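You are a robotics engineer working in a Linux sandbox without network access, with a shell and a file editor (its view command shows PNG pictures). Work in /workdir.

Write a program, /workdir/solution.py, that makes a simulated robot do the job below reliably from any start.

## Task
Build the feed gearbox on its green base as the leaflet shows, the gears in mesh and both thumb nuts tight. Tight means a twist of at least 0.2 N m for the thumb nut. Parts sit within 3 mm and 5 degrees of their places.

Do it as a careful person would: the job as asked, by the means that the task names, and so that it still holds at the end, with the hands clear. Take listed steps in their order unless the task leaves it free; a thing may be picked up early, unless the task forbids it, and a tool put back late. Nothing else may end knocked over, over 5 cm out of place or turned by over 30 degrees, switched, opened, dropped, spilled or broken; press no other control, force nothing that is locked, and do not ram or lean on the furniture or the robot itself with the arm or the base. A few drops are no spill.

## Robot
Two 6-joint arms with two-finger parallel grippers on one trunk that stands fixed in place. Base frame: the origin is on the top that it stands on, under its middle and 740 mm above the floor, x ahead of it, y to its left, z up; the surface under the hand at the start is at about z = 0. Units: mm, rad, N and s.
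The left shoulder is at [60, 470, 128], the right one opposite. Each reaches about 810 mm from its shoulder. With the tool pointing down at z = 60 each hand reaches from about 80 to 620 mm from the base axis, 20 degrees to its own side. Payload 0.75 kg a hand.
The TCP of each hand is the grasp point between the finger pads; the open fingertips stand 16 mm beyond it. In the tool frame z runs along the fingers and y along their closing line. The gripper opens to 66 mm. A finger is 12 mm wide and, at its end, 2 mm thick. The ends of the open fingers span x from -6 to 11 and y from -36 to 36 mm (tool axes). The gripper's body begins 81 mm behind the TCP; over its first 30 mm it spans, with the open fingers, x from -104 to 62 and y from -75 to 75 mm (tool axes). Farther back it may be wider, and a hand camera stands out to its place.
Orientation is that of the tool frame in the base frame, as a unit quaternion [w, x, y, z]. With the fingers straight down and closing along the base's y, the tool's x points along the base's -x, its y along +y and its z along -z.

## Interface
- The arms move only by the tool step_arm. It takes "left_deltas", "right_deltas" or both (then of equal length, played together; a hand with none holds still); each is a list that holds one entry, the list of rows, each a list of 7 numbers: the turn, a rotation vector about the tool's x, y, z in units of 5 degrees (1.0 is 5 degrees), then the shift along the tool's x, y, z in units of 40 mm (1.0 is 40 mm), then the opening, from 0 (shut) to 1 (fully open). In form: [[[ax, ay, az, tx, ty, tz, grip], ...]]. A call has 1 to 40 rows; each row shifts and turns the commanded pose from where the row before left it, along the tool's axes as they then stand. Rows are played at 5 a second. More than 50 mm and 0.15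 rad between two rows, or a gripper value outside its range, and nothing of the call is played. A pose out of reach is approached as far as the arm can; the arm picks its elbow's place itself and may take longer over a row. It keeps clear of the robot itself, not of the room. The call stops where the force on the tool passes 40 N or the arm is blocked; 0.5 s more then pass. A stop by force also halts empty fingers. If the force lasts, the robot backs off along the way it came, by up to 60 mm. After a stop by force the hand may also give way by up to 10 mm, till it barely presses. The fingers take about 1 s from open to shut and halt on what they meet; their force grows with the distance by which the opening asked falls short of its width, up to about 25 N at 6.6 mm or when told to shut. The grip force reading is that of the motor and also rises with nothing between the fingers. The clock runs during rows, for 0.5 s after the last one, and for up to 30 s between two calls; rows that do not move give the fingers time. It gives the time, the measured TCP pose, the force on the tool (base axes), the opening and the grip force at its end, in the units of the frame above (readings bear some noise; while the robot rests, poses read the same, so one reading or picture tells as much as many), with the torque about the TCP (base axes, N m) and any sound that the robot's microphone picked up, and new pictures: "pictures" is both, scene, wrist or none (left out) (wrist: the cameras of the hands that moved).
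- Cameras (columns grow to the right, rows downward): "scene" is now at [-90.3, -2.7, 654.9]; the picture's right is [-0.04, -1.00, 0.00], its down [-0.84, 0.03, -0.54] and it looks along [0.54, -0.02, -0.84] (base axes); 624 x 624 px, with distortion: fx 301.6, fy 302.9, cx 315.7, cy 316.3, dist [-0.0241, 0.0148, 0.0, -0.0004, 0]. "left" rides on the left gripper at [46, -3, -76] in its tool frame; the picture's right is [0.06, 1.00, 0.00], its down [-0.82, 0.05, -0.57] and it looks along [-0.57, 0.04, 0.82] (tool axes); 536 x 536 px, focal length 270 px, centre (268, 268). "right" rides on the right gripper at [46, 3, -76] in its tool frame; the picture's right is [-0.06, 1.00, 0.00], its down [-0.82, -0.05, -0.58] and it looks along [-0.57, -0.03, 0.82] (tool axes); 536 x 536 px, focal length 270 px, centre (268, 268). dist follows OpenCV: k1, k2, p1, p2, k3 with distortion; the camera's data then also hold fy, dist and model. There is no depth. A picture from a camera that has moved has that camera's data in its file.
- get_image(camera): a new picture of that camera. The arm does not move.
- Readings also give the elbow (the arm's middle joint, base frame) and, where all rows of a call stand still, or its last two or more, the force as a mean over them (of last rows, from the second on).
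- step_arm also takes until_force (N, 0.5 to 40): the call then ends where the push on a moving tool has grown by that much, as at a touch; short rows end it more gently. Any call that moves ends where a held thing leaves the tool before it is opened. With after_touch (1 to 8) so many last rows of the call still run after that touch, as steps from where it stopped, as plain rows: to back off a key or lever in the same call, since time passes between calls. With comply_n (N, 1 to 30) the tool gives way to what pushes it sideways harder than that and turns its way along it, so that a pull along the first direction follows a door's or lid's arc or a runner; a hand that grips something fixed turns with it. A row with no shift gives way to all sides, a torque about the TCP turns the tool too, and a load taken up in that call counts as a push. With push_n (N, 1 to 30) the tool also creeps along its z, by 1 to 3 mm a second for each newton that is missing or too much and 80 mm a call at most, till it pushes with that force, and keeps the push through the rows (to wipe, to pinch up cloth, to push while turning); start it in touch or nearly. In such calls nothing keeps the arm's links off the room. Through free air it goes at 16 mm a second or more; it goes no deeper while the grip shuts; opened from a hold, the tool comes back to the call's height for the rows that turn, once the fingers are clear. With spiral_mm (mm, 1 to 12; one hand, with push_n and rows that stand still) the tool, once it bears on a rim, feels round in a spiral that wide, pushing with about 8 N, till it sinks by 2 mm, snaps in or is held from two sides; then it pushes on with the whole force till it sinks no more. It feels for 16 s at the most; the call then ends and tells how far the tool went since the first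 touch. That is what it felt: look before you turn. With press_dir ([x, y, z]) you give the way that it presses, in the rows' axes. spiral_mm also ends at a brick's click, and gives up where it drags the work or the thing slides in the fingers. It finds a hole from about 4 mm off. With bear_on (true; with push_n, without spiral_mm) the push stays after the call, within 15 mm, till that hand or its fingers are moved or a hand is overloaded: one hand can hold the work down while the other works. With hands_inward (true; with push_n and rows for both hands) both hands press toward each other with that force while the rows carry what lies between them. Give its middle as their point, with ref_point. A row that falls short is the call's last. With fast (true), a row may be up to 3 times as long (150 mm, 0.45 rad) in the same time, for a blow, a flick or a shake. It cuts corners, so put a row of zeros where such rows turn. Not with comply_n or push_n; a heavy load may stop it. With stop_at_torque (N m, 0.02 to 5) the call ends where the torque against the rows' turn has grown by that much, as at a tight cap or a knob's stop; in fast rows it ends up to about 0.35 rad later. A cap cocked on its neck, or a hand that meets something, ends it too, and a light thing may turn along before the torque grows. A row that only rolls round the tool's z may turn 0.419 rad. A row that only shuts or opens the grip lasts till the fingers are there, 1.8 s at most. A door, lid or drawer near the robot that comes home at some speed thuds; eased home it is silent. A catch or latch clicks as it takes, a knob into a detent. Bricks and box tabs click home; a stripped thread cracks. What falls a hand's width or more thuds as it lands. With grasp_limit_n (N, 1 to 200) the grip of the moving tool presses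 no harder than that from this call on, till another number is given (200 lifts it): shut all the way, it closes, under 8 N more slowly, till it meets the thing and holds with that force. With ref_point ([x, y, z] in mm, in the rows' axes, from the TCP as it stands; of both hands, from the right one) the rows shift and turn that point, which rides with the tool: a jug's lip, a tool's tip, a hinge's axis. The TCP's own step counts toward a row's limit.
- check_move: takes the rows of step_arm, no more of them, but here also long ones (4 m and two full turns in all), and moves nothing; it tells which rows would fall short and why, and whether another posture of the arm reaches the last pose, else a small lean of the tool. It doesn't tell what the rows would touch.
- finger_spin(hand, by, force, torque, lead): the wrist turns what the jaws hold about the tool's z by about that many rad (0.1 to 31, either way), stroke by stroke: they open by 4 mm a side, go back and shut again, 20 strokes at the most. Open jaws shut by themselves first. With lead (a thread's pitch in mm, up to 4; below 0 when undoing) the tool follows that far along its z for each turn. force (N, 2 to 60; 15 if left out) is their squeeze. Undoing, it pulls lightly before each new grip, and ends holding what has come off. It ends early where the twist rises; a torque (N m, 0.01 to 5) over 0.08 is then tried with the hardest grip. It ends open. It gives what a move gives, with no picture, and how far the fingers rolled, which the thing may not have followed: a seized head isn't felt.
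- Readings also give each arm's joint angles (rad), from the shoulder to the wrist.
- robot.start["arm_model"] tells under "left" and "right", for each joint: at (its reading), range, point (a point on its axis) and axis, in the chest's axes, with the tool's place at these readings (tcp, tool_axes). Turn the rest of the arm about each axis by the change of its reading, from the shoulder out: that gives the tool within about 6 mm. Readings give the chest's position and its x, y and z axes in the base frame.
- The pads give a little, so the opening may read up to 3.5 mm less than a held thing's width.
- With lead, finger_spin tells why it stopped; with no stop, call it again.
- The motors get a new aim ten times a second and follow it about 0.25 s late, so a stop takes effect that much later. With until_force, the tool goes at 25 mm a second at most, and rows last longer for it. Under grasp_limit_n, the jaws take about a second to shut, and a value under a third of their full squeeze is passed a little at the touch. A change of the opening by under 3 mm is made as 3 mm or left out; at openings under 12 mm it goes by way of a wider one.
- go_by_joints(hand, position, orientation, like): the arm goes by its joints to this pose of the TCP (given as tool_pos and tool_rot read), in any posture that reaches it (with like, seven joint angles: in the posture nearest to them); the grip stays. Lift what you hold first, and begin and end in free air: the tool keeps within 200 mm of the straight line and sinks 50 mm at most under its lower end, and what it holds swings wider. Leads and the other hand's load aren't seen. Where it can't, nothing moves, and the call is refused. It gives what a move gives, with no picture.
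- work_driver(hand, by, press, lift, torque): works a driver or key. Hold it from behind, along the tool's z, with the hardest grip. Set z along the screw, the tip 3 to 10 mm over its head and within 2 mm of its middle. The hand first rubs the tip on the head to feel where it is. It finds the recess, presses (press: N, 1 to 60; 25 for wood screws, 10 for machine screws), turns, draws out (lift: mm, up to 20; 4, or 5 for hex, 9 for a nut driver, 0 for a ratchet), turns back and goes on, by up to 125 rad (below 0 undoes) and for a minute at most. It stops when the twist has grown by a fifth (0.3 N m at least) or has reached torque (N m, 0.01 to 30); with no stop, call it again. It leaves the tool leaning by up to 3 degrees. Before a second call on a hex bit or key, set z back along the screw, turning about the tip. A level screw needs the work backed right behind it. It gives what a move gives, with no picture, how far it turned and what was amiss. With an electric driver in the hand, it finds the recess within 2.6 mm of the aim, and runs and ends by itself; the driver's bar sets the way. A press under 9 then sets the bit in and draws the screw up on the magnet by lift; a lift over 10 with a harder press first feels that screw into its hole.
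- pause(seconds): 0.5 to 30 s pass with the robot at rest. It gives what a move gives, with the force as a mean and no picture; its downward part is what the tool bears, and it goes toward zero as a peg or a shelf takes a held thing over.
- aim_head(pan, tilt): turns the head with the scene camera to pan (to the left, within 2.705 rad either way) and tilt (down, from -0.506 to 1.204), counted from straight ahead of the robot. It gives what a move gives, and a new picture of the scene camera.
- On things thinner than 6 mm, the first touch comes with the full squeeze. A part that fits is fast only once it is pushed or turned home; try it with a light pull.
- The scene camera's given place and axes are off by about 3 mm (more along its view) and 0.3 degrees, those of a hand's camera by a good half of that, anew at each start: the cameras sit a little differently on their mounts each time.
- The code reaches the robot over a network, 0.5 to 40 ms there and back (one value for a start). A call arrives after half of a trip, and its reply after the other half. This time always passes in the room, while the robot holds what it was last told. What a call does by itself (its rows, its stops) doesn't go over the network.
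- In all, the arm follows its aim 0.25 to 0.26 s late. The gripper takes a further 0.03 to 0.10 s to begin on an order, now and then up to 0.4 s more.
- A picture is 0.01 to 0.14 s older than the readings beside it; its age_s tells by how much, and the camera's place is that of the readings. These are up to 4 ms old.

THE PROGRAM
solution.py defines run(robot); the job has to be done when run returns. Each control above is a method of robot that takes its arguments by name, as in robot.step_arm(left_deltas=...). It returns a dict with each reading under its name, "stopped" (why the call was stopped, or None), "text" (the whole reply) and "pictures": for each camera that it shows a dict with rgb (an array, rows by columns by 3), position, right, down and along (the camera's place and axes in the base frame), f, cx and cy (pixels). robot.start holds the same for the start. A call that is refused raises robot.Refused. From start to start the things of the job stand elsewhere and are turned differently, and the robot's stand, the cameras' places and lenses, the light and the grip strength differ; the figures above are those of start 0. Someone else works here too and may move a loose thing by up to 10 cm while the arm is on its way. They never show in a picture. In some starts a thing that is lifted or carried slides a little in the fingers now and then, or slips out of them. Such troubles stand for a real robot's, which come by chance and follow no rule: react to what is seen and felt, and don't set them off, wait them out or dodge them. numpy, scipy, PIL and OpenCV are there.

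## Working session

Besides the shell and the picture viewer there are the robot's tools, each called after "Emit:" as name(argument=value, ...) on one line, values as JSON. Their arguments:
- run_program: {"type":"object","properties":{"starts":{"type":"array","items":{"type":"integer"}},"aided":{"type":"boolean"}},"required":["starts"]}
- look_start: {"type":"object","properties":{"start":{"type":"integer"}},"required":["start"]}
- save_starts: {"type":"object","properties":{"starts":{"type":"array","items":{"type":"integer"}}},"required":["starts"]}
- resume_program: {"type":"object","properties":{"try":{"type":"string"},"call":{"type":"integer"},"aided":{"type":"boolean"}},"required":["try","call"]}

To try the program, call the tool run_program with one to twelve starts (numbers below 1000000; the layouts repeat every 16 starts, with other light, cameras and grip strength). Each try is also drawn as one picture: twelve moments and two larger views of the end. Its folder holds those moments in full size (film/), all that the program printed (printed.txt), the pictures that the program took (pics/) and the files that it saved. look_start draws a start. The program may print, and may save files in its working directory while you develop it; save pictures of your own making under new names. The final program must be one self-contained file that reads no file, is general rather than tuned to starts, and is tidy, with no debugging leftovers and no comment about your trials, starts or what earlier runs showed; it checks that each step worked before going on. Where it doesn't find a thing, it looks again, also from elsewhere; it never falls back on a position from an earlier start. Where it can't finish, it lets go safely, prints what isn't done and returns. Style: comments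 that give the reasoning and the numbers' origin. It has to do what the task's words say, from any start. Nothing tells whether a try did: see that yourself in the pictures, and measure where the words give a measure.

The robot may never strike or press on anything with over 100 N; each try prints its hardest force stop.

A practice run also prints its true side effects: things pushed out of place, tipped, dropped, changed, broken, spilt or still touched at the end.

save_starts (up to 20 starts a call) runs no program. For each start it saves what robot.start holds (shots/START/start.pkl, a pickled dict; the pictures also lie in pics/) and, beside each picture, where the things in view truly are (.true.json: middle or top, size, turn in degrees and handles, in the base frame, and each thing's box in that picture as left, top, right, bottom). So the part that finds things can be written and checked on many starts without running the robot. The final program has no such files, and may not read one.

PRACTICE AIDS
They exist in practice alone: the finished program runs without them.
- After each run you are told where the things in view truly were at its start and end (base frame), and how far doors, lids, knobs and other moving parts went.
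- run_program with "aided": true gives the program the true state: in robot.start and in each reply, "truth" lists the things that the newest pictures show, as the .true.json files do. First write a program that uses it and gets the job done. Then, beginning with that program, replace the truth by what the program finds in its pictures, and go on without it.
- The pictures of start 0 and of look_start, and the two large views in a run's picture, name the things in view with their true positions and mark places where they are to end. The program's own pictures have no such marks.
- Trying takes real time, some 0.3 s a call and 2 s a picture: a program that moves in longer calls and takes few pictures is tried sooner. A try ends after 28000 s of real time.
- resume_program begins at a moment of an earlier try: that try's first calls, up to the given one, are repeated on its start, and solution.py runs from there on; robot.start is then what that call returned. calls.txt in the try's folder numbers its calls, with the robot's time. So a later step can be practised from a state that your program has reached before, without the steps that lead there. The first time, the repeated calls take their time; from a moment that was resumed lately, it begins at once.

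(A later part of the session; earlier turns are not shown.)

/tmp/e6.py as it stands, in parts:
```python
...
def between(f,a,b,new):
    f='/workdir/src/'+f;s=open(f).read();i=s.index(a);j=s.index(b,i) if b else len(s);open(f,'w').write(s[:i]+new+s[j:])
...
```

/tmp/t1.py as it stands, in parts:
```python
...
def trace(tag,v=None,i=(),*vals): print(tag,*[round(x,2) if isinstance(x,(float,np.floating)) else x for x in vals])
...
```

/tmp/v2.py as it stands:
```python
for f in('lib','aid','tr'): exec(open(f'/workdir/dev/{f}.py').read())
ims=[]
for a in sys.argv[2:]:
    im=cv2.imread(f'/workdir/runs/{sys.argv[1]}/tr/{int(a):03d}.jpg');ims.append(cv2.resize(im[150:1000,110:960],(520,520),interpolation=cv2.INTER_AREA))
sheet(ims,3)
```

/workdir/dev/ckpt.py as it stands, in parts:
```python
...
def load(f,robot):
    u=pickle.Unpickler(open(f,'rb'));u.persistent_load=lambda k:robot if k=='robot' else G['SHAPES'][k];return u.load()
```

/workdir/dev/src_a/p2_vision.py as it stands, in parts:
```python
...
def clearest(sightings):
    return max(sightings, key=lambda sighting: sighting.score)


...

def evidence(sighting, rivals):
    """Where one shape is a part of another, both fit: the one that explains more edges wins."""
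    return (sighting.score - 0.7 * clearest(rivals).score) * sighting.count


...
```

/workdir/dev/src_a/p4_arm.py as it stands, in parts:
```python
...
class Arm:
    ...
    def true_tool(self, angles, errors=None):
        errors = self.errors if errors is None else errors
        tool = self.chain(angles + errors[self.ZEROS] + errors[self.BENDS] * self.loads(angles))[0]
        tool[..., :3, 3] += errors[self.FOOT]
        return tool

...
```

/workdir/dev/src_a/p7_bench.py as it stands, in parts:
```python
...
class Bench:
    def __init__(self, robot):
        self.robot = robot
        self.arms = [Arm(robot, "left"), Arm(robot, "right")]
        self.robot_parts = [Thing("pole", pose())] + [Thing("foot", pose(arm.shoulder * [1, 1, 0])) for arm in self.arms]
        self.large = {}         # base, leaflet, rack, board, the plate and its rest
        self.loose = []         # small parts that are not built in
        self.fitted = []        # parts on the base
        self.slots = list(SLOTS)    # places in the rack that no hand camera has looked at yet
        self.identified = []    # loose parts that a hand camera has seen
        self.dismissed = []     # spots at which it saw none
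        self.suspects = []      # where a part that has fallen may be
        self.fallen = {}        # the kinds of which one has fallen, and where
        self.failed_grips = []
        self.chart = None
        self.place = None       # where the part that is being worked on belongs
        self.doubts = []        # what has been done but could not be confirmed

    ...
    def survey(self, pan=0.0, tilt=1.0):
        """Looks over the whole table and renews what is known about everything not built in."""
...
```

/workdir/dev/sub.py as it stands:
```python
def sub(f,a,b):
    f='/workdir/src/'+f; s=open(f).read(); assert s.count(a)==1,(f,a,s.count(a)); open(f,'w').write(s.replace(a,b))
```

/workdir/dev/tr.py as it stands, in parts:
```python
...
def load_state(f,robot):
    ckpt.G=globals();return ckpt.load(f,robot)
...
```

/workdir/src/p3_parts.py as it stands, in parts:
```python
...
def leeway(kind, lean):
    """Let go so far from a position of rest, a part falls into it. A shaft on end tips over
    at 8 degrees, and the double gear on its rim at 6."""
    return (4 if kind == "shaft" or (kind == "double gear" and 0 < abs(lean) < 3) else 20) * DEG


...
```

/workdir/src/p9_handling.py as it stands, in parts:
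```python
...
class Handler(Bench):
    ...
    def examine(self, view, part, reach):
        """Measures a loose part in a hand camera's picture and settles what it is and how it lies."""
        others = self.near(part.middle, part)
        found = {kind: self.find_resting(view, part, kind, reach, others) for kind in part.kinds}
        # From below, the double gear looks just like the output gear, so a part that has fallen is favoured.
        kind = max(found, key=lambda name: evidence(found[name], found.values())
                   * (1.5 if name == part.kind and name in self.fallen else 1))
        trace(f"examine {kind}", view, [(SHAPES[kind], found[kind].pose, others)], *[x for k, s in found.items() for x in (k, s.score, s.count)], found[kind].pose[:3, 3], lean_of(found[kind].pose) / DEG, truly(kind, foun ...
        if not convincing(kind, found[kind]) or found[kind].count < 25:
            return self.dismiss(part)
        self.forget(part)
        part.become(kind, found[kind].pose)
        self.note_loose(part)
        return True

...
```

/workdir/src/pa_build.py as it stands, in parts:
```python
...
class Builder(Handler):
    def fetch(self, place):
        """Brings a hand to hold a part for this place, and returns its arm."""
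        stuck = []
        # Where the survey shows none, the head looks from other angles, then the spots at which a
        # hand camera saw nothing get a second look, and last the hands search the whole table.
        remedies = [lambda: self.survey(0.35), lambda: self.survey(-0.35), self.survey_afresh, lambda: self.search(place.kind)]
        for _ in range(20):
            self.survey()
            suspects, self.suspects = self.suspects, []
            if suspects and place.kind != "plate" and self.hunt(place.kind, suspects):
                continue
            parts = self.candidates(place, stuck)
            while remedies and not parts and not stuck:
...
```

```bash
cd /workdir; grep -v "calibrate\| register\|sink\|above" runs/046_start5/trace.txt | cut -c1-200 | sed -n 10,50p; grep -a "laid\|caged\|DROP" runs/046_start[68]/trace.txt | cut -c1-180
```

```text
028 c41 examine shaft shaft 0.80 98 [294.01 273.84   3.85] 0.77 T[-1, 0, 1] tilt 0
029 c42 examine shaft shaft 0.74 104 [293.79 273.99   3.57] 0.61 T[0, 0, 1] tilt 0
030 c45 closed 10.70 [ 0.23 -0.07  0.35]
031 c46 hold shaft 0.74 0.74  [ 0.67  0.21 -0.28  0.15  0.51  0.02] 10.70 T[0, -1, 1] tilt 0
032 c47 hold shaft 0.77 0.77  [ 0.6   0.18 -0.02  0.23  0.66  0.01] 10.70 T[-1, 0, 1] tilt 1
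034 c48 hold shaft 0.82 0.82  [ 0.65  0.2  -0.07  0.24  0.65  0.01] 10.70 T[-1, 0, 1] tilt 0
040 c54 released 0.81 108 [-0.01  0.09  0.86] T[-2, 0, 0] tilt 0
041 c56 survey [('double gear', [71, -326]), ('output gear', [77, -114])]
042 c57 examine output gear double gear 0.79 280 output gear 0.89 196 [  75.5  -330.16   -1.69] 0.18 T[-1, 217, 2] tilt 0
043 c59 survey [('double gear', [75, -113])]
044 c60 examine output gear double gear 0.39 280 output gear 0.73 196 [  78.5  -115.27   -1.34] 0.35 T[-3, 2, 1] tilt 0
045 c66 ways [(0, 0.02, 230), (178, np.float64(0.05), 162), (129, np.float64(0.06), 163)]
046 c66 hunt double gear [230.   0.  35.] 0.06 163 [245.22   9.32  42.93] 128.91 T[-173, -336, -30] tilt 0
047 c66 ways [(0, 0.09, 203), (178, np.float64(0.0), 181), (177, 0.0, 53), (126, np.float64(0.0), 118), (123, 0.0, 10)]
048 c66 hunt double gear [280.   0.  13.] 0.09 203 [281.39  31.8   13.12] 0.11 T[-209, -359, 0] tilt 0
049 c66 ways [(0, 0.13, 280), (170, np.float64(0.0), 196), (142, np.float64(0.19), 196)]
050 c66 hunt double gear [230. -50.  35.] 0.19 196 [235.27 -41.85  39.59] 142.25 T[-163, -285, -27] tilt 0
051 c66 ways [(0, 0.04, 222), (179, np.float64(0.17), 152), (139, np.float64(0.0), 86)]
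052 c66 hunt double gear [230.  50.  35.] 0.17 152 [228.77  30.96  33.91] 179.25 T[-157, -358, -21] tilt 0
053 c66 ways [(0, 0.09, 184), (179, np.float64(0.0), 196), (178, np.float64(0.06), 181), (129, np.float64(0.22), 138), (125, np.float64(0.15), 196)]
054 c66 hunt double gear [180.   0.  13.] 0.22 138 [183.18 -28.43  20.99] 128.90 T[-111, -299, -8] tilt 0
055 c66 ways [(0, 0.08, 202), (177, np.float64(0.0), 196), (179, np.float64(0.06), 196), (123, np.float64(0.0), 67), (124, 0.0, 66)]
056 c66 hunt double gear [280. -50.  13.] 0.08 202 [280.52 -39.28  12.95] 0.27 T[-209, -288, 0] tilt 0
057 c66 ways [(36, 0.15, 212), (179, np.float64(0.0), 180), (174, 0.0, 190), (125, np.float64(0.0), 65), (125, 0.0, 65)]
058 c66 hunt double gear [280.  50.  13.] 0.15 212 [324.28  62.28  30.48] 35.80 T[-252, -389, -17] tilt 0
059 c66 ways [(1, 0.13, 222), (177, np.float64(0.03), 126), (164, 0.0, 147), (125, np.float64(0.0), 16), (125, np.float64(0.0), 58)]
060 c66 hunt double gear [230. 100.  35.] 0.13 222 [216.67 142.13  35.41] 0.65 T[-145, -469, -22] tilt 0
061 c66 ways [(0, 0.15, 211), (170, np.float64(0.23), 156), (170, np.float64(0.27), 161), (126, np.float64(0.0), 57), (126, 0.0, 58)]
062 c66 hunt double gear [330. -50.  13.] 0.27 161 [354.92 -45.82  38.29] 170.36 T[-283, -281, -25] tilt 0
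063 c66 ways [(0, 0.1, 205), (176, np.float64(0.08), 158), (176, np.float64(0.09), 178), (127, np.float64(0.0), 56), (132, 0.0, 65)]
064 c66 hunt double gear [280. 100.  13.] 0.10 205 [268.67  97.62  12.95] 0.16 T[-197, -425, 0] tilt 0
065 c66 ways [(1, 0.04, 280), (175, np.float64(0.05), 196), (125, np.float64(0.0), 67)]
066 c66 hunt double gear [130.  50.  13.] 0.05 196 [114.01  76.31  12.87] 175.14 T[-42, -403, 0] tilt 0
067 c66 ways [(0, 0.14, 200), (174, np.float64(0.2), 136), (176, 0.0, 184), (129, np.float64(0.0), 37), (128, 0.0, 62)]
068 c66 hunt double gear [ 330. -100.   13.] 0.20 136 [352.23 -85.88  12.01] 173.59 T[-280, -241, 1] tilt 0
069 c68 ways [(0, 0.13, 188), (175, np.float64(0.0), 196), (176, np.float64(0.1), 196), (135, np.float64(0.29), 134), (123, 0.0, 196)]
070 c68 hunt double gear [180. -50.  13.] 0.29 134 [183.83 -29.4   18.73] 134.55 T[-112, -298, -6] tilt 0
071 c68 ways [(28, 0.21, 219), (177, np.float64(0.17), 154), (172, np.float64(0.15), 161), (129, np.float64(0.0), 69), (124, np.float64(0.0), 65)]
072 c68 hunt double gear [ 230. -100.   35.] 0.21 219 [ 218.81 -118.17   25.13] 27.88 T[-147, -209, -12] tilt 0
073 c68 ways [(0, 0.07, 216), (175, np.float64(0.11), 169), (173, np.float64(0.09), 179), (124, np.float64(0.0), 67), (124, np.float64(0.0), 64)]
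074 c68 hunt double gear [ 180. -100.   13.] 0.11 169 [ 211.9  -113.72   12.47] 175.43 T[-140, -213, 1] tilt 0
runs/046_start6/trace.txt:048 c73 DROP double gear [ 166.23 -268.24  113.52]
runs/046_start6/trace.txt:085 c113 DROP pinion [ 271.35 -212.03  113.04]
runs/046_start6/trace.txt:106 c136 laid -112.74 -90.00 -22.74 [-40.  45.] [-40.  45.] [ 100. -250.    0.] 2.62 [-0.75 -1.75  0.55] T[-1, -3, 0] tilt 88
runs/046_start6/trace.txt:108 c138 caged 0.45 112.98 T[-1, -4, 0] tilt 113
runs/046_start6/trace.txt:111 c147 laid -73.12 -90.00 16.88 [-40.  45.] [-40.  45.] [ 100. -250.    0.] 2.62 [0.42 0.79 0.93] T[-1, -4, 0] tilt 89
runs/046_start6/trace.txt:113 c149 caged 0.44 113.34 T[0, -4, 0] tilt 113
runs/046_start6/trace.txt:116 c156 laid -73.73 -90.00 16.27 [-40.  45.] [-40.  45.] [ 100. -250.    0.] 2.62 [ 0.22 -0.23  0.97] T[0, -4, 0] tilt 88
runs/046_start6/trace.txt:118 c158 caged 0.45 114.08 T[-1, -3, 0] tilt 114
runs/046_start6/trace.txt:121 c165 laid -73.09 -90.00 16.91 [-40.  45.] [-40.  45.] [ 100. -250.    0.] 2.62 [-0.04 -0.95  0.38] T[0, -3, 0] tilt 90
runs/046_start6/trace.txt:123 c167 caged 0.36 89.85 T[-1, -3, 0] tilt 90
runs/046_start6/trace.txt:132 c181 laid -90.49 -90.00 -0.49 [-40.  45.] [-40.  45.] [ 100. -250.    0.] 2.62 [-1.   -0.79  0.68] T[-1, -4, 0] tilt 91
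runs/046_start6/trace.txt:134 c183 caged 0.58 90.46 T[-2, -3, -1] tilt 90
runs/046_start6/trace.txt:137 c190 laid -51.94 -0.00 -40.00 [-40.  45.] [-40.  45.] [ 100. -250.    0.] 2.62 [-0.19 -1.03  1.26] T[-2, -3, 2] tilt 10
runs/046_start8/trace.txt:050 c68 DROP double gear [124.23 -36.03 133.33]
runs/046_start8/trace.txt:088 c108 DROP pinion [  25.36 -247.34   93.7 ]
runs/046_start8/trace.txt:107 c130 laid -113.75 -90.00 -23.75 [-40.  50.] [-40.  50.] [ 475. -350.    0.] 1.05 [ 0.36 -0.75  2.63] T[1, -1, 1] tilt 92
runs/046_start8/trace.txt:109 c132 caged 0.41 91.42 T[1, -1, 1] tilt 90
runs/046_start8/trace.txt:112 c139 laid -45.10 -0.00 -40.00 [-40.  50.] [-40.  50.] [ 475. -350.    0.] 1.05 [0.63 0.11 2.19] T[2, 0, 4] tilt 10
```

```bash
cd /workdir; cat > /tmp/s1.py <<'EOF'
import re,glob,numpy as np,collections
rows=collections.defaultdict(list)
for f in sorted(glob.glob('/workdir/runs/0[34]*/trace.txt')):
    for l in open(f,errors='ignore'):
        m=re.match(r'(\d+) c\d+ examine (double gear|output gear|pinion|bush|nut|collar|shaft|plate) (.*?) \[',l)
        if not m: continue
        ks=re.findall(r'([a-z][a-z ]*?) (-?\d\.\d\d) (\d+)',m.group(3))
        if len(ks)>1: rows[(m.group(2),tuple(sorted(k.strip() for k,_,_ in ks)))].append((f.split('/')[-2],m.group(1),{k.strip():(float(s),int(c)) for k,s,c in ks}))
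for key,v in rows.items():
    print(key,len(v))
    out=[]
    for run,n,d in v:
        best=max(s for s,c in d.values())
        if best<.4: continue
        ev={k:(s-.7*best)*c for k,(s,c) in d.items()}
        e=sorted(ev.values())[::-1]
        out.append((e[1]/e[0] if e[0] else 9,run,n,d))
    for o in sorted(out,key=lambda o:-o[0])[:7]: print('   ',round(o[0],2),*o[1:])
EOF
python3 /tmp/s1.py; sed -n 60,129p src/p6_survey.py
```

```text
('nut', ('nut', 'shaft')) 47
    -0.26 041_start61 191 {'nut': (0.7, 109), 'shaft': (0.34, 40)}
    -0.31 043_start1005 188 {'nut': (0.67, 110), 'shaft': (0.29, 38)}
    -0.39 038_start62 022 {'nut': (0.53, 166), 'shaft': (0.23, 73)}
    -0.63 038_start62 027 {'nut': (0.44, 166), 'shaft': (0.2, 127)}
    -0.76 035_start62 003 {'nut': (0.76, 115), 'shaft': (0.35, 110)}
    -0.84 030_start62 003 {'nut': (0.8, 88), 'shaft': (0.36, 89)}
    -0.87 041_start68 251 {'nut': (0.84, 109), 'shaft': (0.32, 89)}
('double gear', ('double gear', 'output gear')) 34
    1.0 044_start1007 016 {'double gear': (0.94, 196), 'output gear': (0.94, 196)}
    1.0 045_start1007 016 {'double gear': (0.94, 196), 'output gear': (0.94, 196)}
    0.96 041_start69 056 {'double gear': (0.79, 280), 'output gear': (0.86, 196)}
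    0.96 043_start1004 059 {'double gear': (0.79, 277), 'output gear': (0.86, 193)}
    0.61 046_start8 046 {'double gear': (0.78, 280), 'output gear': (0.75, 196)}
    0.52 043_start1002 056 {'double gear': (0.8, 280), 'output gear': (0.74, 196)}
    0.5 043_start1007 056 {'double gear': (0.83, 280), 'output gear': (0.76, 196)}
('pinion', ('bush', 'pinion')) 29
    0.61 041_start68 074 {'pinion': (0.82, 147), 'bush': (0.81, 94)}
    0.44 043_start1009 080 {'pinion': (0.65, 145), 'bush': (0.56, 118)}
    0.4 043_start1004 089 {'pinion': (0.71, 146), 'bush': (0.6, 122)}
    0.1 041_start78 082 {'pinion': (0.72, 146), 'bush': (0.53, 124)}
    0.09 043_start1005 074 {'pinion': (0.82, 147), 'bush': (0.6, 132)}
    0.09 043_start1006 098 {'pinion': (0.79, 146), 'bush': (0.58, 116)}
    0.06 043_start1000 076 {'pinion': (0.74, 149), 'bush': (0.53, 165)}
('output gear', ('double gear', 'output gear')) 24
    0.89 046_start5 042 {'double gear': (0.79, 280), 'output gear': (0.89, 196)}
    -0.1 043_start1008 109 {'double gear': (0.51, 280), 'output gear': (0.75, 196)}
    -0.28 043_start1002 106 {'double gear': (0.5, 280), 'output gear': (0.78, 196)}
    -0.35 041_start70 112 {'double gear': (0.37, 280), 'output gear': (0.59, 196)}
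    -0.57 043_start1004 122 {'double gear': (0.4, 280), 'output gear': (0.69, 196)}
    -0.58 041_start78 115 {'double gear': (0.44, 280), 'output gear': (0.76, 196)}
    -0.64 041_start66 107 {'double gear': (0.39, 280), 'output gear': (0.69, 196)}
('bush', ('bush', 'pinion')) 2
    -0.46 041_start69 178 {'pinion': (0.27, 107), 'bush': (0.57, 176)}

    def spots(self, feature, radius, least):
        """Cells at which a disc of this radius outdoes its surround, as (contrast, cell), best first."""
        distance = np.hypot(*np.mgrid[-22:23, -22:23]) * self.CELL
        disc, ring = distance < radius, (distance > radius + 5) & (distance < radius + 13)
        contrast = cv2.filter2D(np.float32(feature * self.free), -1, disc / disc.sum() - ring / ring.sum())
        peaks = np.argwhere((contrast == ndimage.maximum_filter(contrast, int(radius) + 3)) & (contrast > least))
        return sorted(((contrast[y, x], np.array([x, y])) for y, x in peaks), key=lambda spot: -spot[0])

    def ground(self, layer):
        """What the table would read without the small parts: its median over 110 mm."""
        usual = np.median(layer[self.free > 0])
        levels = np.uint8(ramp(np.where(self.free, layer, usual), -2, 1) * 255)
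        return np.maximum(cv2.medianBlur(levels, 55) / 85 - 2, usual - 0.1)

    def find_large(self, kind):
        """The rough pose of the base, the leaflet, the plate, the rack or the board, or None."""
        neutral = ramp(np.abs(self.red) + np.abs(self.yellow), 0.3, 0.08) * ramp(self.bright, -0.9, -0.6)
        pale = np.clip(self.bright - self.yellow - self.red, -1.1, -0.25)
        half_turn = np.arange(-180, 0, 4) * DEG
        search, least = {
            "base": ((ramp(self.red, 0, -0.2), 220, 90, 15, half_turn), 0.4),
            "leaflet": ((neutral, 420, 24, 0, np.arange(-140, -38, 3) * DEG, (0, 1, 2)), 0.3),
            "plate": ((neutral, 214, 40, 27, half_turn), 0.35),
            "board": ((pale, 210, 150, 10, half_turn), 0.2),
            "rack": ((pale, 170, 120, 18, half_turn), 0.15)}[kind]
        contrast, frame = self.best_box(*search)
        if contrast < least:
            return None
        return frame @ pose([0, -12 * (kind == "leaflet"), REST_TOP * (kind == "plate")])

    def measure(self, kind, rough, others=()):
        return self.view.locate(SHAPES[kind], spun(rough, [-2 * DEG, 0, 2 * DEG]),
                                spread([6, 6, 0.1], [0.05, 0.05, 3]), 12, others, (2, 1.5, 1.5))

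    def yellowest(self, points):
        cells = np.clip(self.cell(points).astype(int), 0, np.array(self.CELLS[::-1]) - 1)
        return ndimage.maximum_filter(cv2.blur(self.yellow, (3, 3)), 7)[cells[:, 1], cells[:, 0]].mean()

    def find_small(self):
        """Spots that may be small parts, as (the kinds that it may be, likeliest first; cell)."""
        red, yellow, bright = (layer - self.ground(layer) for layer in (self.red, self.yellow, self.bright))
        steel = np.maximum(ramp(self.yellow + self.red, 0.16, 0.06), ramp(bright, -0.4, -0.8))
        found = []
        for kinds, feature, radius, least in [
                (("collar",), ramp(red - np.maximum(yellow, 0) / 2, 0.05, 0.25), 9, 0.3),
                (("pinion", "bush"), ramp(yellow, 0.1, 0.45), 12, 0.25),
                (("output gear", "double gear"), steel, 26, 0.6),
                (("nut", "shaft"), steel, 12, 0.4)]:
            for _, cell in self.spots(feature, radius, least):
                if all(np.linalg.norm(cell - other) * self.CELL > (34 if "gear" in names[0] else 20)
                       for names, other in found):
                    found.append((kinds, cell))
        # Of the two large wheels the double gear is the brighter, though glare can deceive.
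        wheels = [k for k, (kinds, _) in enumerate(found) if "gear" in kinds[0]]
        shine = cv2.blur(self.bright, (17, 17))
        if wheels:
            brightest = max(wheels, key=lambda k: shine[tuple(found[k][1][::-1])])
            found[brightest] = found[brightest][0][::-1], found[brightest][1]
        return found

    def changes(self, earlier):
        """Cells at which something small has come or gone since an earlier chart, the clearest first."""
        steps = [self.red - earlier.red, self.yellow - earlier.yellow, (self.bright - earlier.bright) / 2]
        change = sum(np.abs(cv2.blur(step - np.median(step), (3, 3))) for step in steps)
        return [cell for _, cell in self.spots(np.minimum(change, 0.5), 11, 0.08)]


def ramp(values, zero, one):
    return np.clip((values - zero) / (one - zero), 0, 1)
```

```bash
cd /workdir; cat > /tmp/e1.py <<'EOF'
exec(open('/workdir/dev/sub.py').read())
sub('p2_vision.py','''def evidence(sighting, rivals):
    """Where one shape is a part of another, both fit: the one that explains more edges wins."""
    return (sighting.score - 0.7 * clearest(rivals).score) * sighting.count''','''def evidence(sighting, rivals, par=0.7):
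    """Where one shape is a part of another, both fit: the one that explains more edges wins.
    Edges count for it as far as they agree better than this share of the best score."""
    return (sighting.score - par * clearest(rivals).score) * sighting.count''')
sub('p9_handling.py','''        # From below, the double gear looks just like the output gear, so a part that has fallen is favoured.
        kind = max(found, key=lambda name: evidence(found[name], found.values())
''','''        # The double gear's edges agree 0.9 as well as the output gear's or better if it is there, and 0.65 as
        # well if it is not; a low par puts the line between. From below they look alike, so a fallen one is favoured.
        kind = max(found, key=lambda name: evidence(found[name], found.values(), 0.3 if "gear" in name else 0.7)
''')
sub('p7_bench.py','''        self.dismissed = []
        self.survey()''','''        self.identified, self.dismissed = [], []
        self.survey()''')
sub('pa_build.py','''        # Where the survey shows none, the head looks from other angles, then the spots at which a
        # hand camera saw nothing get a second look, and last the hands search the whole table.''','''        # Where the survey shows none, the head looks from other angles, then the spots at which a hand
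        # camera saw nothing or something else get a second look, and last the hands search the whole table.''')
sub('p3_parts.py','''    """Let go so far from a position of rest, a part falls into it. A shaft on end tips over
    at 8 degrees, and the double gear on its rim at 6."""
    return (4 if kind == "shaft" or (kind == "double gear" and 0 < abs(lean) < 3) else 20) * DEG''','''    """Let go so far from a position of rest, a part falls into it. By their centres of mass, the double
    gear on its rim tips over at 6 degrees, a standing shaft at 8, a bush at 35 and the pinion at 55."""
    if kind == "shaft" or (kind == "double gear" and 0 < abs(lean) < 3):
        return 4 * DEG
    return (42 if kind == "pinion" and not lean else 20) * DEG''')
EOF
python3 /tmp/e1.py; (cat dev/drop.py; echo "SKIP=('shaft',);CHANCE=1;del STEPS[5:];del STEPS[2]") > solution.py; sed -n 98,125p runs/046_start6/trace.txt | cut -c1-220;  python3 /tmp/v2.py 046_start6 104 108 110 113 123 134
```

```text
098 c126 survey [('pinion', [232, -216]), ('pinion', [176, -448])]
099 c127 ways [(0, 0.18, 147), (90, np.float64(0.47), 101), (90, 0.0, 113), (90, 0.0, 108), (113, np.float64(0.78), 106), (113, 0.0, 107), (113, 0.0, 107), (178, np.float64(0.21), 124), (178, np.float64(0.22), 124), (174
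100 c127 examine pinion pinion 0.78 106 [ 232.83 -216.58   19.04] 112.75 T[-1, -3, 0] tilt 112
101 c128 ways [(1, 0.14, 143), (90, np.float64(0.43), 100), (90, 0.0, 101), (90, 0.0, 108), (113, np.float64(0.74), 97), (113, 0.0, 88), (113, 0.0, 80), (177, np.float64(0.09), 139), (173, 0.0, 138), (178, 0.0, 138)]
102 c128 examine pinion pinion 0.74 97 [ 233.11 -216.43   19.34] 113.32 T[-1, -4, 0] tilt 112
103 c131 closed 31.10 [-0.1   0.41  0.02]
104 c132 hold pinion 0.57 0.57  [-0.07 -0.09  0.24 -0.33 -0.32  0.2 ] 31.10 T[-1, -4, 0] tilt 111
105 c133 hold pinion 0.55 0.55  [ 0.12 -0.01  0.25 -0.19 -0.17 -0.41] 31.10 T[-1, -3, 1] tilt 111
106 c136 laid -112.74 -90.00 -22.74 [-40.  45.] [-40.  45.] [ 100. -250.    0.] 2.62 [-0.75 -1.75  0.55] T[-1, -3, 0] tilt 88
107 c138 swung T[5, -6, -2] tilt 113
108 c138 caged 0.45 112.98 T[-1, -4, 0] tilt 113
109 c143 closed 31.10 [-0.46  0.81  1.15]
110 c144 hold pinion 0.57 0.57  [ 0.21 -0.45 -0.16 -0.2  -0.01 -3.23] 31.10 T[0, -4, 0] tilt 112
111 c147 laid -73.12 -90.00 16.88 [-40.  45.] [-40.  45.] [ 100. -250.    0.] 2.62 [0.42 0.79 0.93] T[-1, -4, 0] tilt 89
112 c149 swung T[6, -7, -2] tilt 113
113 c149 caged 0.44 113.34 T[0, -4, 0] tilt 113
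114 c152 closed 31.10 [-0.47  0.03 -1.05]
115 c153 hold pinion 0.57 0.57  [-0.31 -0.08  0.3   0.04 -0.35 -1.41] 31.10 T[0, -3, 0] tilt 112
116 c156 laid -73.73 -90.00 16.27 [-40.  45.] [-40.  45.] [ 100. -250.    0.] 2.62 [ 0.22 -0.23  0.97] T[0, -4, 0] tilt 88
117 c158 swung T[7, -6, -2] tilt 114
118 c158 caged 0.45 114.08 T[-1, -3, 0] tilt 114
119 c161 closed 30.70 [-0.3   0.54 -0.6 ]
120 c162 hold pinion 0.65 0.65  [-0.46  0.22 -0.27  0.35  0.59 -0.28] 30.70 T[0, -4, 0] tilt 113
121 c165 laid -73.09 -90.00 16.91 [-40.  45.] [-40.  45.] [ 100. -250.    0.] 2.62 [-0.04 -0.95  0.38] T[0, -3, 0] tilt 90
122 c167 swung T[-1, -5, 0] tilt 90
123 c167 caged 0.36 89.85 T[-1, -3, 0] tilt 90
124 c171 survey [('pinion', [89, -242])]
125 c172 ways [(0, 0.25, 149), (91, np.float64(0.66), 117), (113, np.float64(0.47), 112), (179, np.float64(0.18), 133)]
```

View /tmp/m.png

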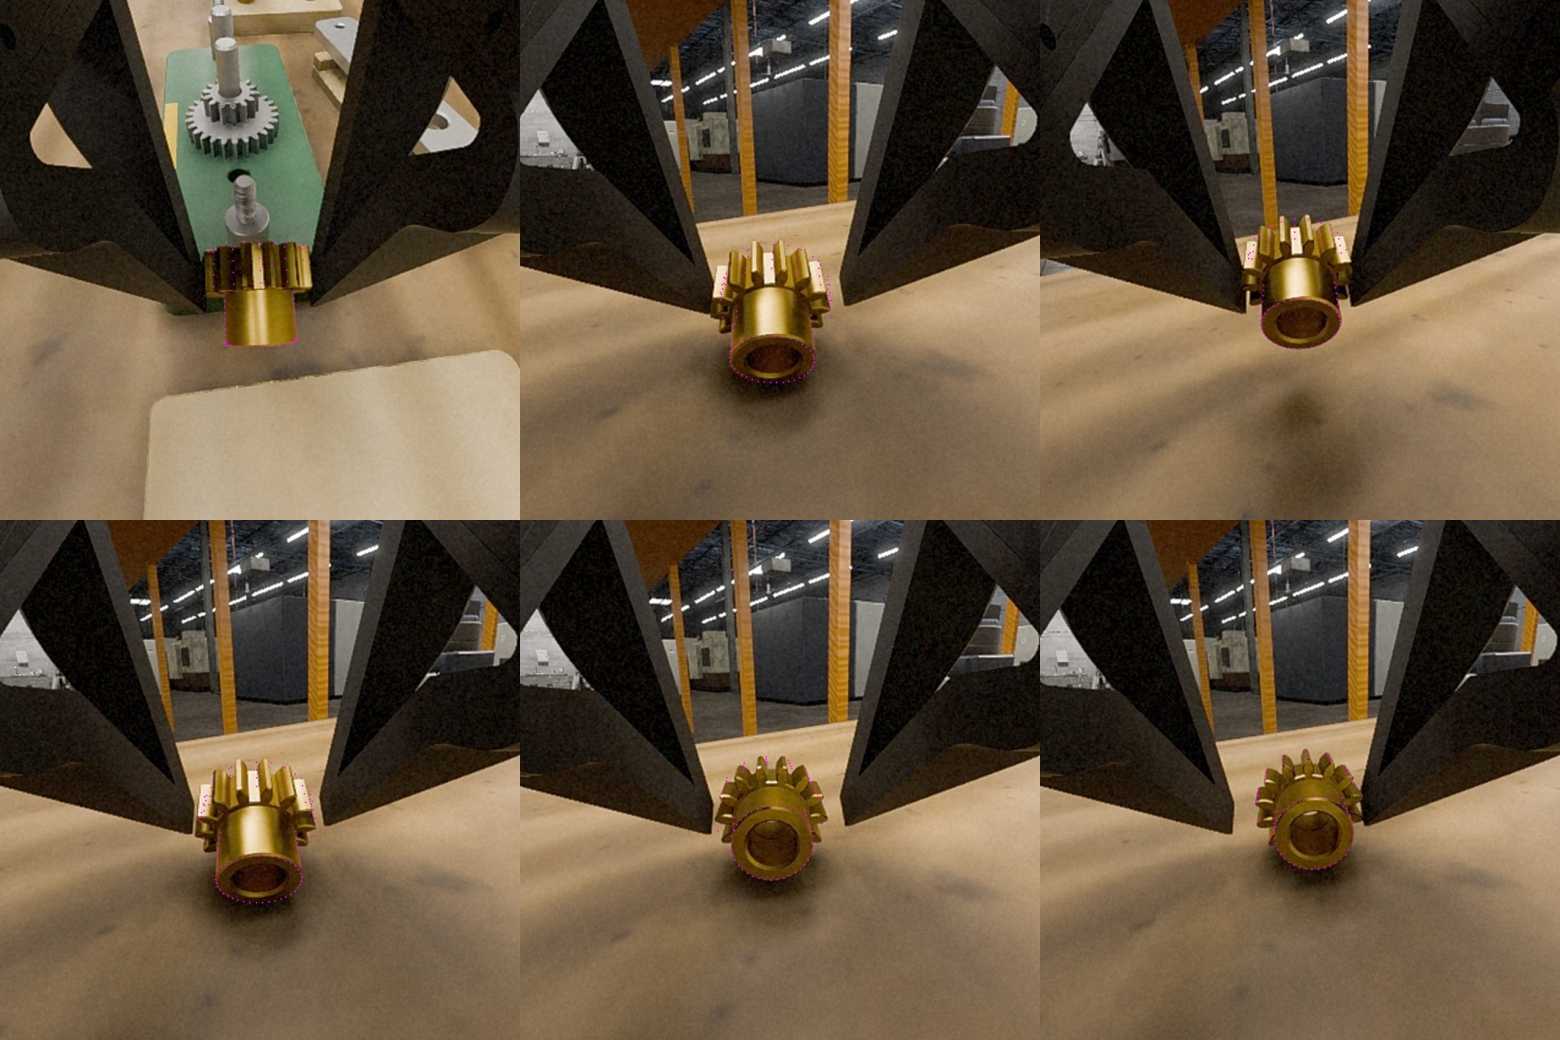

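Emit:
run_program(starts=[5,6,10,13], aided=true)

```text
start 5: the program ran to its end; ended at 427 s after 179 calls; force stops 0; side effects: none; picture: runs/047_start5/film.png
truly, at the start (base frame, mm): gear shaft middle [288.0, 329.0, 38.0], turned -84.0 degrees; flanged bush middle [224.0, 323.0, 30.0], turned -84.0 degrees; gear shaft middle [293.0, 274.0, 38.0], turned -84.0 degrees; flanged bush middle [229.0, 268.0, 30.0], turned -84.0 degrees; gear shaft middle [298.0, 218.0, 38.0], turned -84.0 degrees; flanged bush middle [235.0, 212.0, 30.0], turned -84.0 degrees; small pinion middle [374.0, 204.0, 13.0], turned -109.0 degrees; double gear middle [72.0, -327.0, 13.0], turned -11.0 degrees; spacer collar middle [330.0, -269.0, 17.0], turned 139.0 degrees; output gear middle [75.0, -113.0, 6.0], turned 44.0 degrees; bearing plate middle [377.0, -6.0, 25.0], turned -90.0 degrees; thumb nut middle [448.0, -114.0, 9.0], turned -129.0 degrees; thumb nut middle [418.0, -292.0, 9.0], turned 136.0 degrees; plate rest middle [377.0, -6.0, 10.0], turned -90.0 degrees; gearbox base middle [230.0, 0.0, 35.0], turned -90.0 degrees; leaflet middle [584.0, -52.0, 133.0], turned -90.0 degrees
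truly, at the end (base frame, mm): gear shaft middle [287.0, 330.0, 38.0], turned -84.0 degrees; flanged bush middle [224.0, 324.0, 30.0], turned -84.0 degrees; gear shaft middle [230.0, 40.0, 40.0], turned -105.0 degrees; flanged bush middle [229.0, 268.0, 30.0], turned -84.0 degrees; gear shaft middle [230.0, 0.0, 40.0], turned -129.0 degrees; flanged bush middle [235.0, 212.0, 30.0], turned -84.0 degrees; small pinion middle [230.0, 40.0, 35.0], turned -158.0 degrees; double gear middle [230.0, 0.0, 35.0], turned -12.0 degrees; spacer collar middle [330.0, -269.0, 17.0], turned 139.0 degrees; output gear middle [75.0, -113.0, 6.0], turned 44.0 degrees; bearing plate middle [377.0, -6.0, 25.0], turned -90.0 degrees; thumb nut middle [448.0, -114.0, 9.0], turned -129.0 degrees; thumb nut middle [418.0, -292.0, 9.0], turned 136.0 degrees; shaft board middle [261.0, 271.0, 10.0], turned -84.0 degrees; gear board middle [260.0, -250.0, 5.0], turned -90.0 degrees
Trouble with the double gear: it slipped out of the fingers.
Trouble with the pinion: it slipped out of the fingers.

start 6: the program ran to its end; ended at 447 s after 193 calls; force stops 0; side effects: none; picture: runs/047_start6/film.png
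truly, at the start (base frame, mm): gear shaft middle [327.0, 213.0, 38.0], turned -92.0 degrees; flanged bush middle [263.0, 216.0, 30.0], turned -92.0 degrees; gear shaft middle [325.0, 157.0, 38.0], turned -92.0 degrees; flanged bush middle [261.0, 160.0, 30.0], turned -92.0 degrees; gear shaft middle [323.0, 101.0, 38.0], turned -92.0 degrees; flanged bush middle [259.0, 104.0, 30.0], turned -92.0 degrees; small pinion middle [263.0, -276.0, 23.0], turned 99.0 degrees; double gear middle [166.0, -271.0, 19.0], turned -19.0 degrees; spacer collar middle [211.0, -352.0, 17.0], turned 2.0 degrees; output gear middle [239.0, -440.0, 16.0], turned -126.0 degrees; bearing plate middle [343.0, -77.0, 25.0], turned -80.0 degrees; thumb nut middle [365.0, -302.0, 9.0], turned 32.0 degrees; thumb nut middle [414.0, -484.0, 9.0], turned -98.0 degrees; gear board middle [260.0, -350.0, 5.0], turned -90.0 degrees; shaft board middle [293.0, 159.0, 10.0], turned -92.0 degrees; leaflet middle [513.0, -155.0, 133.0], turned -91.0 degrees
truly, at the end (base frame, mm): gear shaft middle [327.0, 214.0, 38.0], turned -92.0 degrees; flanged bush middle [263.0, 216.0, 30.0], turned -92.0 degrees; gear shaft middle [230.0, -60.0, 40.0], turned -123.0 degrees; flanged bush middle [261.0, 160.0, 30.0], turned -92.0 degrees; gear shaft middle [230.0, -100.0, 40.0], turned -109.0 degrees; flanged bush middle [259.0, 104.0, 30.0], turned -92.0 degrees; small pinion middle [230.0, -59.0, 35.0], turned -47.0 degrees; double gear middle [230.0, -100.0, 35.0], turned 67.0 degrees; spacer collar middle [211.0, -352.0, 17.0], turned 2.0 degrees; output gear middle [239.0, -440.0, 16.0], turned -126.0 degrees; bearing plate middle [343.0, -77.0, 25.0], turned -80.0 degrees; thumb nut middle [365.0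, -302.0, 9.0], turned 32.0 degrees; thumb nut middle [414.0, -484.0, 9.0], turned -98.0 degrees; gear board middle [260.0, -350.0, 5.0], turned -90.0 degrees; shaft board middle [293.0, 159.0, 10.0], turned -92.0 degrees; leaflet middle [513.0, -155.0, 133.0], turned -91.0 degrees
Trouble with the double gear: it slipped out of the fingers.
Trouble with the pinion: it slipped out of the fingers.

start 10: the program ran to its end; ended at 422 s after 160 calls; force stops 0; side effects: none; picture: runs/047_start10/film.png
truly, at the start (base frame, mm): gear shaft middle [350.0, 284.0, 38.0], turned -77.0 degrees; flanged bush middle [288.0, 269.0, 30.0], turned -77.0 degrees; gear shaft middle [363.0, 229.0, 38.0], turned -77.0 degrees; flanged bush middle [301.0, 215.0, 30.0], turned -77.0 degrees; gear shaft middle [376.0, 175.0, 38.0], turned -77.0 degrees; flanged bush middle [313.0, 160.0, 30.0], turned -77.0 degrees; small pinion middle [91.0, -264.0, 13.0], turned 85.0 degrees; double gear middle [82.0, -169.0, 13.0], turned 78.0 degrees; spacer collar middle [96.0, -44.0, 7.0], turned 18.0 degrees; output gear middle [174.0, -341.0, 13.0], turned 134.0 degrees; bearing plate middle [375.0, -2.0, 25.0], turned -101.0 degrees; thumb nut middle [420.0, -249.0, 9.0], turned 145.0 degrees; thumb nut middle [460.0, -387.0, 9.0], turned -153.0 degrees; plate rest middle [375.0, -2.0, 10.0], turned -101.0 degrees; gearbox base middle [230.0, 0.0, 35.0], turned -90.0 degrees; shaft board middle [332.0, 222.0, 10.0], turned -77.0 degrees
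truly, at the end (base frame, mm): gear shaft middle [350.0, 284.0, 38.0], turned -77.0 degrees; flanged bush middle [288.0, 270.0, 30.0], turned -77.0 degrees; gear shaft middle [230.0, 40.0, 40.0], turned -119.0 degrees; flanged bush middle [300.0, 215.0, 30.0], turned -77.0 degrees; gear shaft middle [230.0, 0.0, 40.0], turned -105.0 degrees; flanged bush middle [313.0, 160.0, 30.0], turned -77.0 degrees; small pinion middle [230.0, 41.0, 35.0], turned 108.0 degrees; double gear middle [230.0, 0.0, 35.0], turned 39.0 degrees; spacer collar middle [96.0, -44.0, 7.0], turned 18.0 degrees; output gear middle [174.0, -341.0, 13.0], turned 134.0 degrees; bearing plate middle [375.0, -2.0, 25.0], turned -101.0 degrees; thumb nut middle [420.0, -249.0, 9.0], turned 145.0 degrees; thumb nut middle [460.0, -387.0, 9.0], turned -153.0 degrees; gear board middle [260.0, -250.0, 5.0], turned -90.0 degrees; shaft board middle [331.0, 222.0, 10.0], turned -77.0 degrees
Trouble with the double gear: it slipped out of the fingers.
Trouble with the pinion: it slipped out of the fingers.

start 13: the program ran to its end; ended at 376 s after 154 calls; force stops 0; side effects: none; picture: runs/047_start13/film.png
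truly, at the start (base frame, mm): gear shaft middle [304.0, 386.0, 38.0], turned -89.0 degrees; flanged bush middle [240.0, 385.0, 30.0], turned -89.0 degrees; gear shaft middle [305.0, 330.0, 38.0], turned -89.0 degrees; flanged bush middle [241.0, 329.0, 30.0], turned -89.0 degrees; gear shaft middle [306.0, 274.0, 38.0], turned -89.0 degrees; flanged bush middle [242.0, 273.0, 30.0], turned -89.0 degrees; small pinion middle [401.0, -69.0, 13.0], turned -35.0 degrees; double gear middle [406.0, -211.0, 13.0], turned -22.0 degrees; spacer collar middle [25.0, -230.0, 7.0], turned 92.0 degrees; output gear middle [120.0, -113.0, 6.0], turned -58.0 degrees; bearing plate middle [379.0, 109.0, 25.0], turned -79.0 degrees; thumb nut middle [266.0, -237.0, 19.0], turned -62.0 degrees; thumb nut middle [137.0, -317.0, 9.0], turned 114.0 degrees; gear board middle [270.0, -133.0, 5.0], turned -92.0 degrees; plate rest middle [379.0, 109.0, 10.0], turned -79.0 degrees; gearbox base middle [230.0, 100.0, 35.0], turned -90.0 degrees
truly, at the end (base frame, mm): gear shaft middle [304.0, 386.0, 38.0], turned -89.0 degrees; flanged bush middle [240.0, 385.0, 30.0], turned -89.0 degrees; gear shaft middle [230.0, 140.0, 40.0], turned -127.0 degrees; flanged bush middle [241.0, 329.0, 30.0], turned -89.0 degrees; gear shaft middle [230.0, 100.0, 40.0], turned -120.0 degrees; flanged bush middle [242.0, 273.0, 30.0], turned -89.0 degrees; small pinion middle [230.0, 140.0, 35.0], turned 1.0 degrees; double gear middle [230.0, 100.0, 35.0], turned 14.0 degrees; spacer collar middle [25.0, -230.0, 7.0], turned 92.0 degrees; output gear middle [120.0, -113.0, 6.0], turned -58.0 degrees; bearing plate middle [379.0, 109.0, 25.0], turned -79.0 degrees; thumb nut middle [266.0,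 -237.0, 19.0], turned -62.0 degrees; thumb nut middle [137.0, -317.0, 9.0], turned 114.0 degrees; shaft board middle [273.0, 330.0, 10.0], turned -89.0 degrees; gear board middle [270.0, -133.0, 5.0], turned -92.0 degrees; gearbox base middle [230.0, 100.0, 35.0], turned -90.0 degrees
Trouble with the double gear: it slipped out of the fingers.
Trouble with the pinion: the left hand did not get down to the pinion.
Trouble with the pinion: it slipped out of the fingers.
```

```bash
cd /workdir; grep -a "laid\|caged\|DROP" runs/047_start*/trace.txt | cut -c10-180; grep -a -B9 -A14 "TROUBLE the left hand did not" runs/047_start13/trace.txt | cut -c1-200
```

```text
start10/trace.txt:046 c59 DROP double gear [  76.82 -163.94   89.19]
start10/trace.txt:083 c97 DROP pinion [  86.54 -258.07   91.11]
start10/trace.txt:102 c121 laid 140.66 90.00 50.00 [-40.  50.] [-40.  50.] [ 400. -325.    0.] 1.05 [-0.65 -0.69 -0.25] T[4, -6, 0] tilt 91
start10/trace.txt:104 c123 caged 0.78 89.93 T[5, -5, 1] tilt 90
start10/trace.txt:107 c131 laid 70.58 0.00 50.00 [-40.  50.] [-40.  50.] [ 400. -325.    0.] 1.05 [-0.81  0.07  0.28] T[4, -6, 5] tilt 21
start13/trace.txt:046 c63 DROP double gear [ 393.03 -153.89   97.01]
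start13/trace.txt:092 c120 DROP pinion [383.57 -43.66  96.82]
start5/trace.txt:048 c70 DROP double gear [ 131.23 -187.6    97.59]
start5/trace.txt:088 c113 DROP pinion [363.61 176.83  98.19]
start5/trace.txt:107 c136 laid -113.54 -90.00 -23.54 [-40.  50.] [-40.  50.] [450. 350.   0.] 5.24 [-0.24  0.72  0.11] T[-1, 0, 0] tilt 89
start5/trace.txt:109 c138 caged 0.63 113.14 T[0, 2, 0] tilt 113
start5/trace.txt:112 c145 laid -83.22 -90.00 6.78 [-40.  50.] [-40.  50.] [450. 350.   0.] 5.24 [-0.82 -0.55  0.95] T[-2, 1, 0] tilt 91
start5/trace.txt:114 c147 caged 0.56 89.92 T[0, 1, 0] tilt 90
start5/trace.txt:117 c154 laid -61.11 -0.00 -40.00 [-40.  50.] [-40.  50.] [450. 350.   0.] 5.24 [-0.04  0.11  0.34] T[-2, 0, 4] tilt 20
start6/trace.txt:046 c69 DROP double gear [ 164.42 -267.86  113.87]
start6/trace.txt:091 c116 DROP pinion [ 270.52 -211.99  109.65]
start6/trace.txt:112 c139 laid -112.60 -90.00 -22.60 [-40.  45.] [-40.  45.] [ 100. -250.    0.] 2.62 [ 0.37 -1.09  0.92] T[-1, -2, 0] tilt 88
start6/trace.txt:114 c141 caged 0.43 113.50 T[-1, -1, 0] tilt 113
start6/trace.txt:117 c149 laid -85.32 -90.00 4.68 [-40.  45.] [-40.  45.] [ 100. -250.    0.] 2.62 [ 0.21 -0.12  0.48] T[0, -2, 0] tilt 88
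start6/trace.txt:119 c151 caged 0.48 113.73 T[-1, -2, 0] tilt 113
start6/trace.txt:122 c159 laid -85.78 -90.00 4.22 [-40.  45.] [-40.  45.] [ 100. -250.    0.] 2.62 [-0.24 -0.74  0.73] T[-1, -2, 0] tilt 90
start6/trace.txt:124 c161 caged 0.45 90.42 T[-1, -1, 0] tilt 90
start6/trace.txt:127 c170 laid -61.64 -0.00 -40.00 [-40.  45.] [-40.  45.] [ 100. -250.    0.] 2.62 [-0.97 -0.97  0.68] T[-1, -2, 4] tilt 19
077 c94 sink 18 r0.0 [-0.61  0.43 21.35] 0.33 [0.5 0.4 0.9]
078 c95 sink 6 r0.0 [-1.02  0.08 10.47] 0.29 [ 0.9 -0.5  1.3]
079 c96 sink -4 r0.0 [-0.73 -0.3   0.28] 0.41 [0.2 0.4 4.3]
080 c98 register 0.91 181 [ 0.42 -0.41  0.27  0.19  0.26 -0.03]
081 c98 released 0.85 200 [-0.91  0.11  0.04] T[3, 3, -1] tilt 0
082 c100 survey [('pinion', [391, -71])]
083 c101 ways [(1, 0.52, 132), (73, np.float64(0.21), 175), (90, np.float64(0.26), 170), (179, np.float64(0.35), 162)]
084 c101 examine pinion pinion 0.82 147 bush 0.52 132 [397.95 -74.16   0.44] 0.26 T[3, 5, 0] tilt 0
085 c102 examine pinion pinion 0.81 148 [397.83 -74.37   1.55] 0.25 T[3, 5, -2] tilt 0
086 c108 TROUBLE the left hand did not get down to the pinion
087 c112 survey [('pinion', [397, -74])]
088 c113 examine pinion pinion 0.82 147 [396.09 -73.89  -1.33] 0.69 T[5, 5, 1] tilt 0
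089 c114 examine pinion pinion 0.85 148 [395.57 -73.64  -1.59] 0.44 T[6, 5, 2] tilt 0
090 c117 closed 18.60 [-0.43 -0.1   1.31]
091 c118 hold pinion 0.81 0.81  [-0.22 -0.22  0.47 -0.06  0.16 -0.52] 18.60 T[5, 4, 2] tilt 0
092 c120 DROP pinion [383.57 -43.66  96.82]
093 c122 TROUBLE it slipped out of the fingers
094 c126 suspects [[395, -73, -1], [345, -80, 10], [384, -42, 0]]
095 c127 register 0.85 185 [ 0.28  0.76 -0.05 -0.19  0.02 -0.19]
096 c127 released 0.02 84 [ 0.26 -0.27 -0.36] T[138, -218, -22] tilt 0
097 c130 ways [(0, 0.1, 157), (90, np.float64(0.15), 118), (113, np.float64(0.15), 104), (179, np.float64(0.12), 124)]
098 c130 hunt pinion [395.49 -73.71  11.41] 0.15 104 [373.19 -84.59  14.33] 113.01 T[-8, 4, -1] tilt 0
099 c130 ways [(1, 0.81, 163), (90, np.float64(0.18), 100), (90, 0.0, 118), (113, np.float64(0.2), 97), (113, 0.0, 101), (168, np.float64(0.0), 139), (179, 0.0, 124)]
100 c130 hunt pinion [345.01 -80.34  23.  ] 0.81 163 [360.49 -85.75  12.33] 1.21 T[5, 5, 1] tilt 0
```

```bash
cd /workdir; sed -n 264,297p src/p4_arm.py; cat > /tmp/s2.py <<'EOF'
for f in('lib','aid','tr'): exec(open(f'/workdir/dev/{f}.py').read())
run='047_start13'
b=load_state(sorted(glob.glob(f'/workdir/runs/{run}/ck/*trouble*'))[1],None)[0]
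fh=open(f'/workdir/runs/{run}/moves.pkl','rb')
while 1:
    try: m=pickle.load(fh)
    except EOFError: break
    if 100<=m['call']<=118:
        a=[x for x in b.arms if x.side==m['side']][0]
        T=a.true_tool(m['end']);G=a.true_tool(m['path'][-1])
        print(m['call'],m['side'],len(m['path']),'goal',G[:3,3].round(1),'end',T[:3,3].round(1),'F',m['force'],'tilt',round(np.arccos(-T[2,2])/DEG),m['end'].round(2))
EOF
python3 /tmp/s2.py; ls runs/047_start13/ck
```

```text
        return np.array([4.5, 1.5 + 0.019 * reach, 7.5, 2, 2, 4]) / 1000

    def settle(self):
        """Takes the present readings as the aim, and what the command leads them by as the sag."""
        self.aim = self.angles
        self.lead = self.solve(self.command, self.angles)[0] - self.angles - self.slack

    def follow(self, path, rest=1, touching=False, **options):
        """Moves the joints through these readings. The command keeps its lead against gravity,
        and crosses a joint's dead band where that joint turns back. A hand that is touching
        something goes on from its last aim, so that its push does not build up from call to call."""
        if not touching:
            self.settle()
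        commands = []
        for angles in path:
            band = self.dead_band(angles)
            self.slack = np.clip(self.slack + 15 * (angles - self.aim), -band, band)
            commands.append(self.chain(angles + self.lead + self.slack)[0])
            self.aim = angles
        return self.play(self.in_steps(commands) + commands[-1:] * rest, **options)

    def in_steps(self, commands):
        """Divides what is too long for a row (50 mm, 0.15 rad)."""
        result = [self.command]
        for command in commands:
            start, change = result[-1], change_between(result[-1], command)
            count = int(max(np.linalg.norm(change[:3]) / 48, np.linalg.norm(change[3:]) / 0.145)) + 1
            result += [changed(start, change * (k + 1) / count) for k in range(count)]
        return result[1:]

    def line(self, target, step=25.0, start=None):
        """Readings along a straight line to a true pose, `step` mm a row."""
        start = self.angles if start is None else start
        first = self.true_tool(start)
019_step0.pkl
034_step1.pkl
051_step2.pkl
065_trouble.pkl
098_step3.pkl
108_trouble.pkl
122_trouble.pklTraceback (most recent call last):
  File "/tmp/s2.py", line 3, in <module>
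    b=load_state(sorted(glob.glob(f'/workdir/runs/{run}/ck/*trouble*'))[1],None)[0]
      ~~~~~~~~~~^^^^^^^^^^^^^^^^^^^^^^^^^^^^^^^^^^^^^^^^^^^^^^^^^^^^^^^^^^^^^^^^
  File "<string>", line 29, in load_state
  File "/workdir/dev/ckpt.py", line 20, in load
    u=pickle.Unpickler(open(f,'rb'));u.persistent_load=lambda k:robot if k=='robot' else G['SHAPES'][k];return u.load()
                                                                                                               ~~~~~~^^
  File "/workdir/dev/ckpt.py", line 3, in mk
    def mk(n): return G[n].__new__(G[n])
                      ~^^^
KeyError: 'Dropper'
```

```bash
cd /workdir; sed -i 's/^run=/Dropper=Builder;run=/' /tmp/s2.py; python3 /tmp/s2.py
```

```text
Traceback (most recent call last):
  File "/tmp/s2.py", line 4, in <module>
    fh=open(f'/workdir/runs/{run}/moves.pkl','rb')
FileNotFoundError: [Errno 2] No such file or directory: '/workdir/runs/047_start13/moves.pkl'
```

```bash
cd /workdir; sed -n 100,119p runs/047_start13/calls.txt | cut -c1-330; ls runs/047_start13 runs/047_start13/pics | head -20; python3 /tmp/v2.py 047_start13 84 85 89
```

```text
100 254.1 s aim_head
101 260.3 s step_arm
102 262.4 s step_arm
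103 263.6 s step_arm
104 264.7 s step_arm
105 265.7 s step_arm
106 266.6 s step_arm
107 267.5 s step_arm
108 268.4 s step_arm
109 270.5 s step_arm
110 275.3 s step_arm
111 276.3 s aim_head
112 277.6 s aim_head
113 282.7 s step_arm
114 284.4 s step_arm
115 285.9 s step_arm
116 286.8 s step_arm
117 287.7 s step_arm
118 289.8 s step_arm
119 290.7 s step_arm
runs/047_start13:
calls.txt
ck
film
film.png
pics
printed.txt
solution.py
tr
trace.txt

runs/047_start13/pics:
000_left.json
000_left.png
000_right.json
000_right.png
000_scene.json
000_scene.png
006_scene.json
006_scene.png
```

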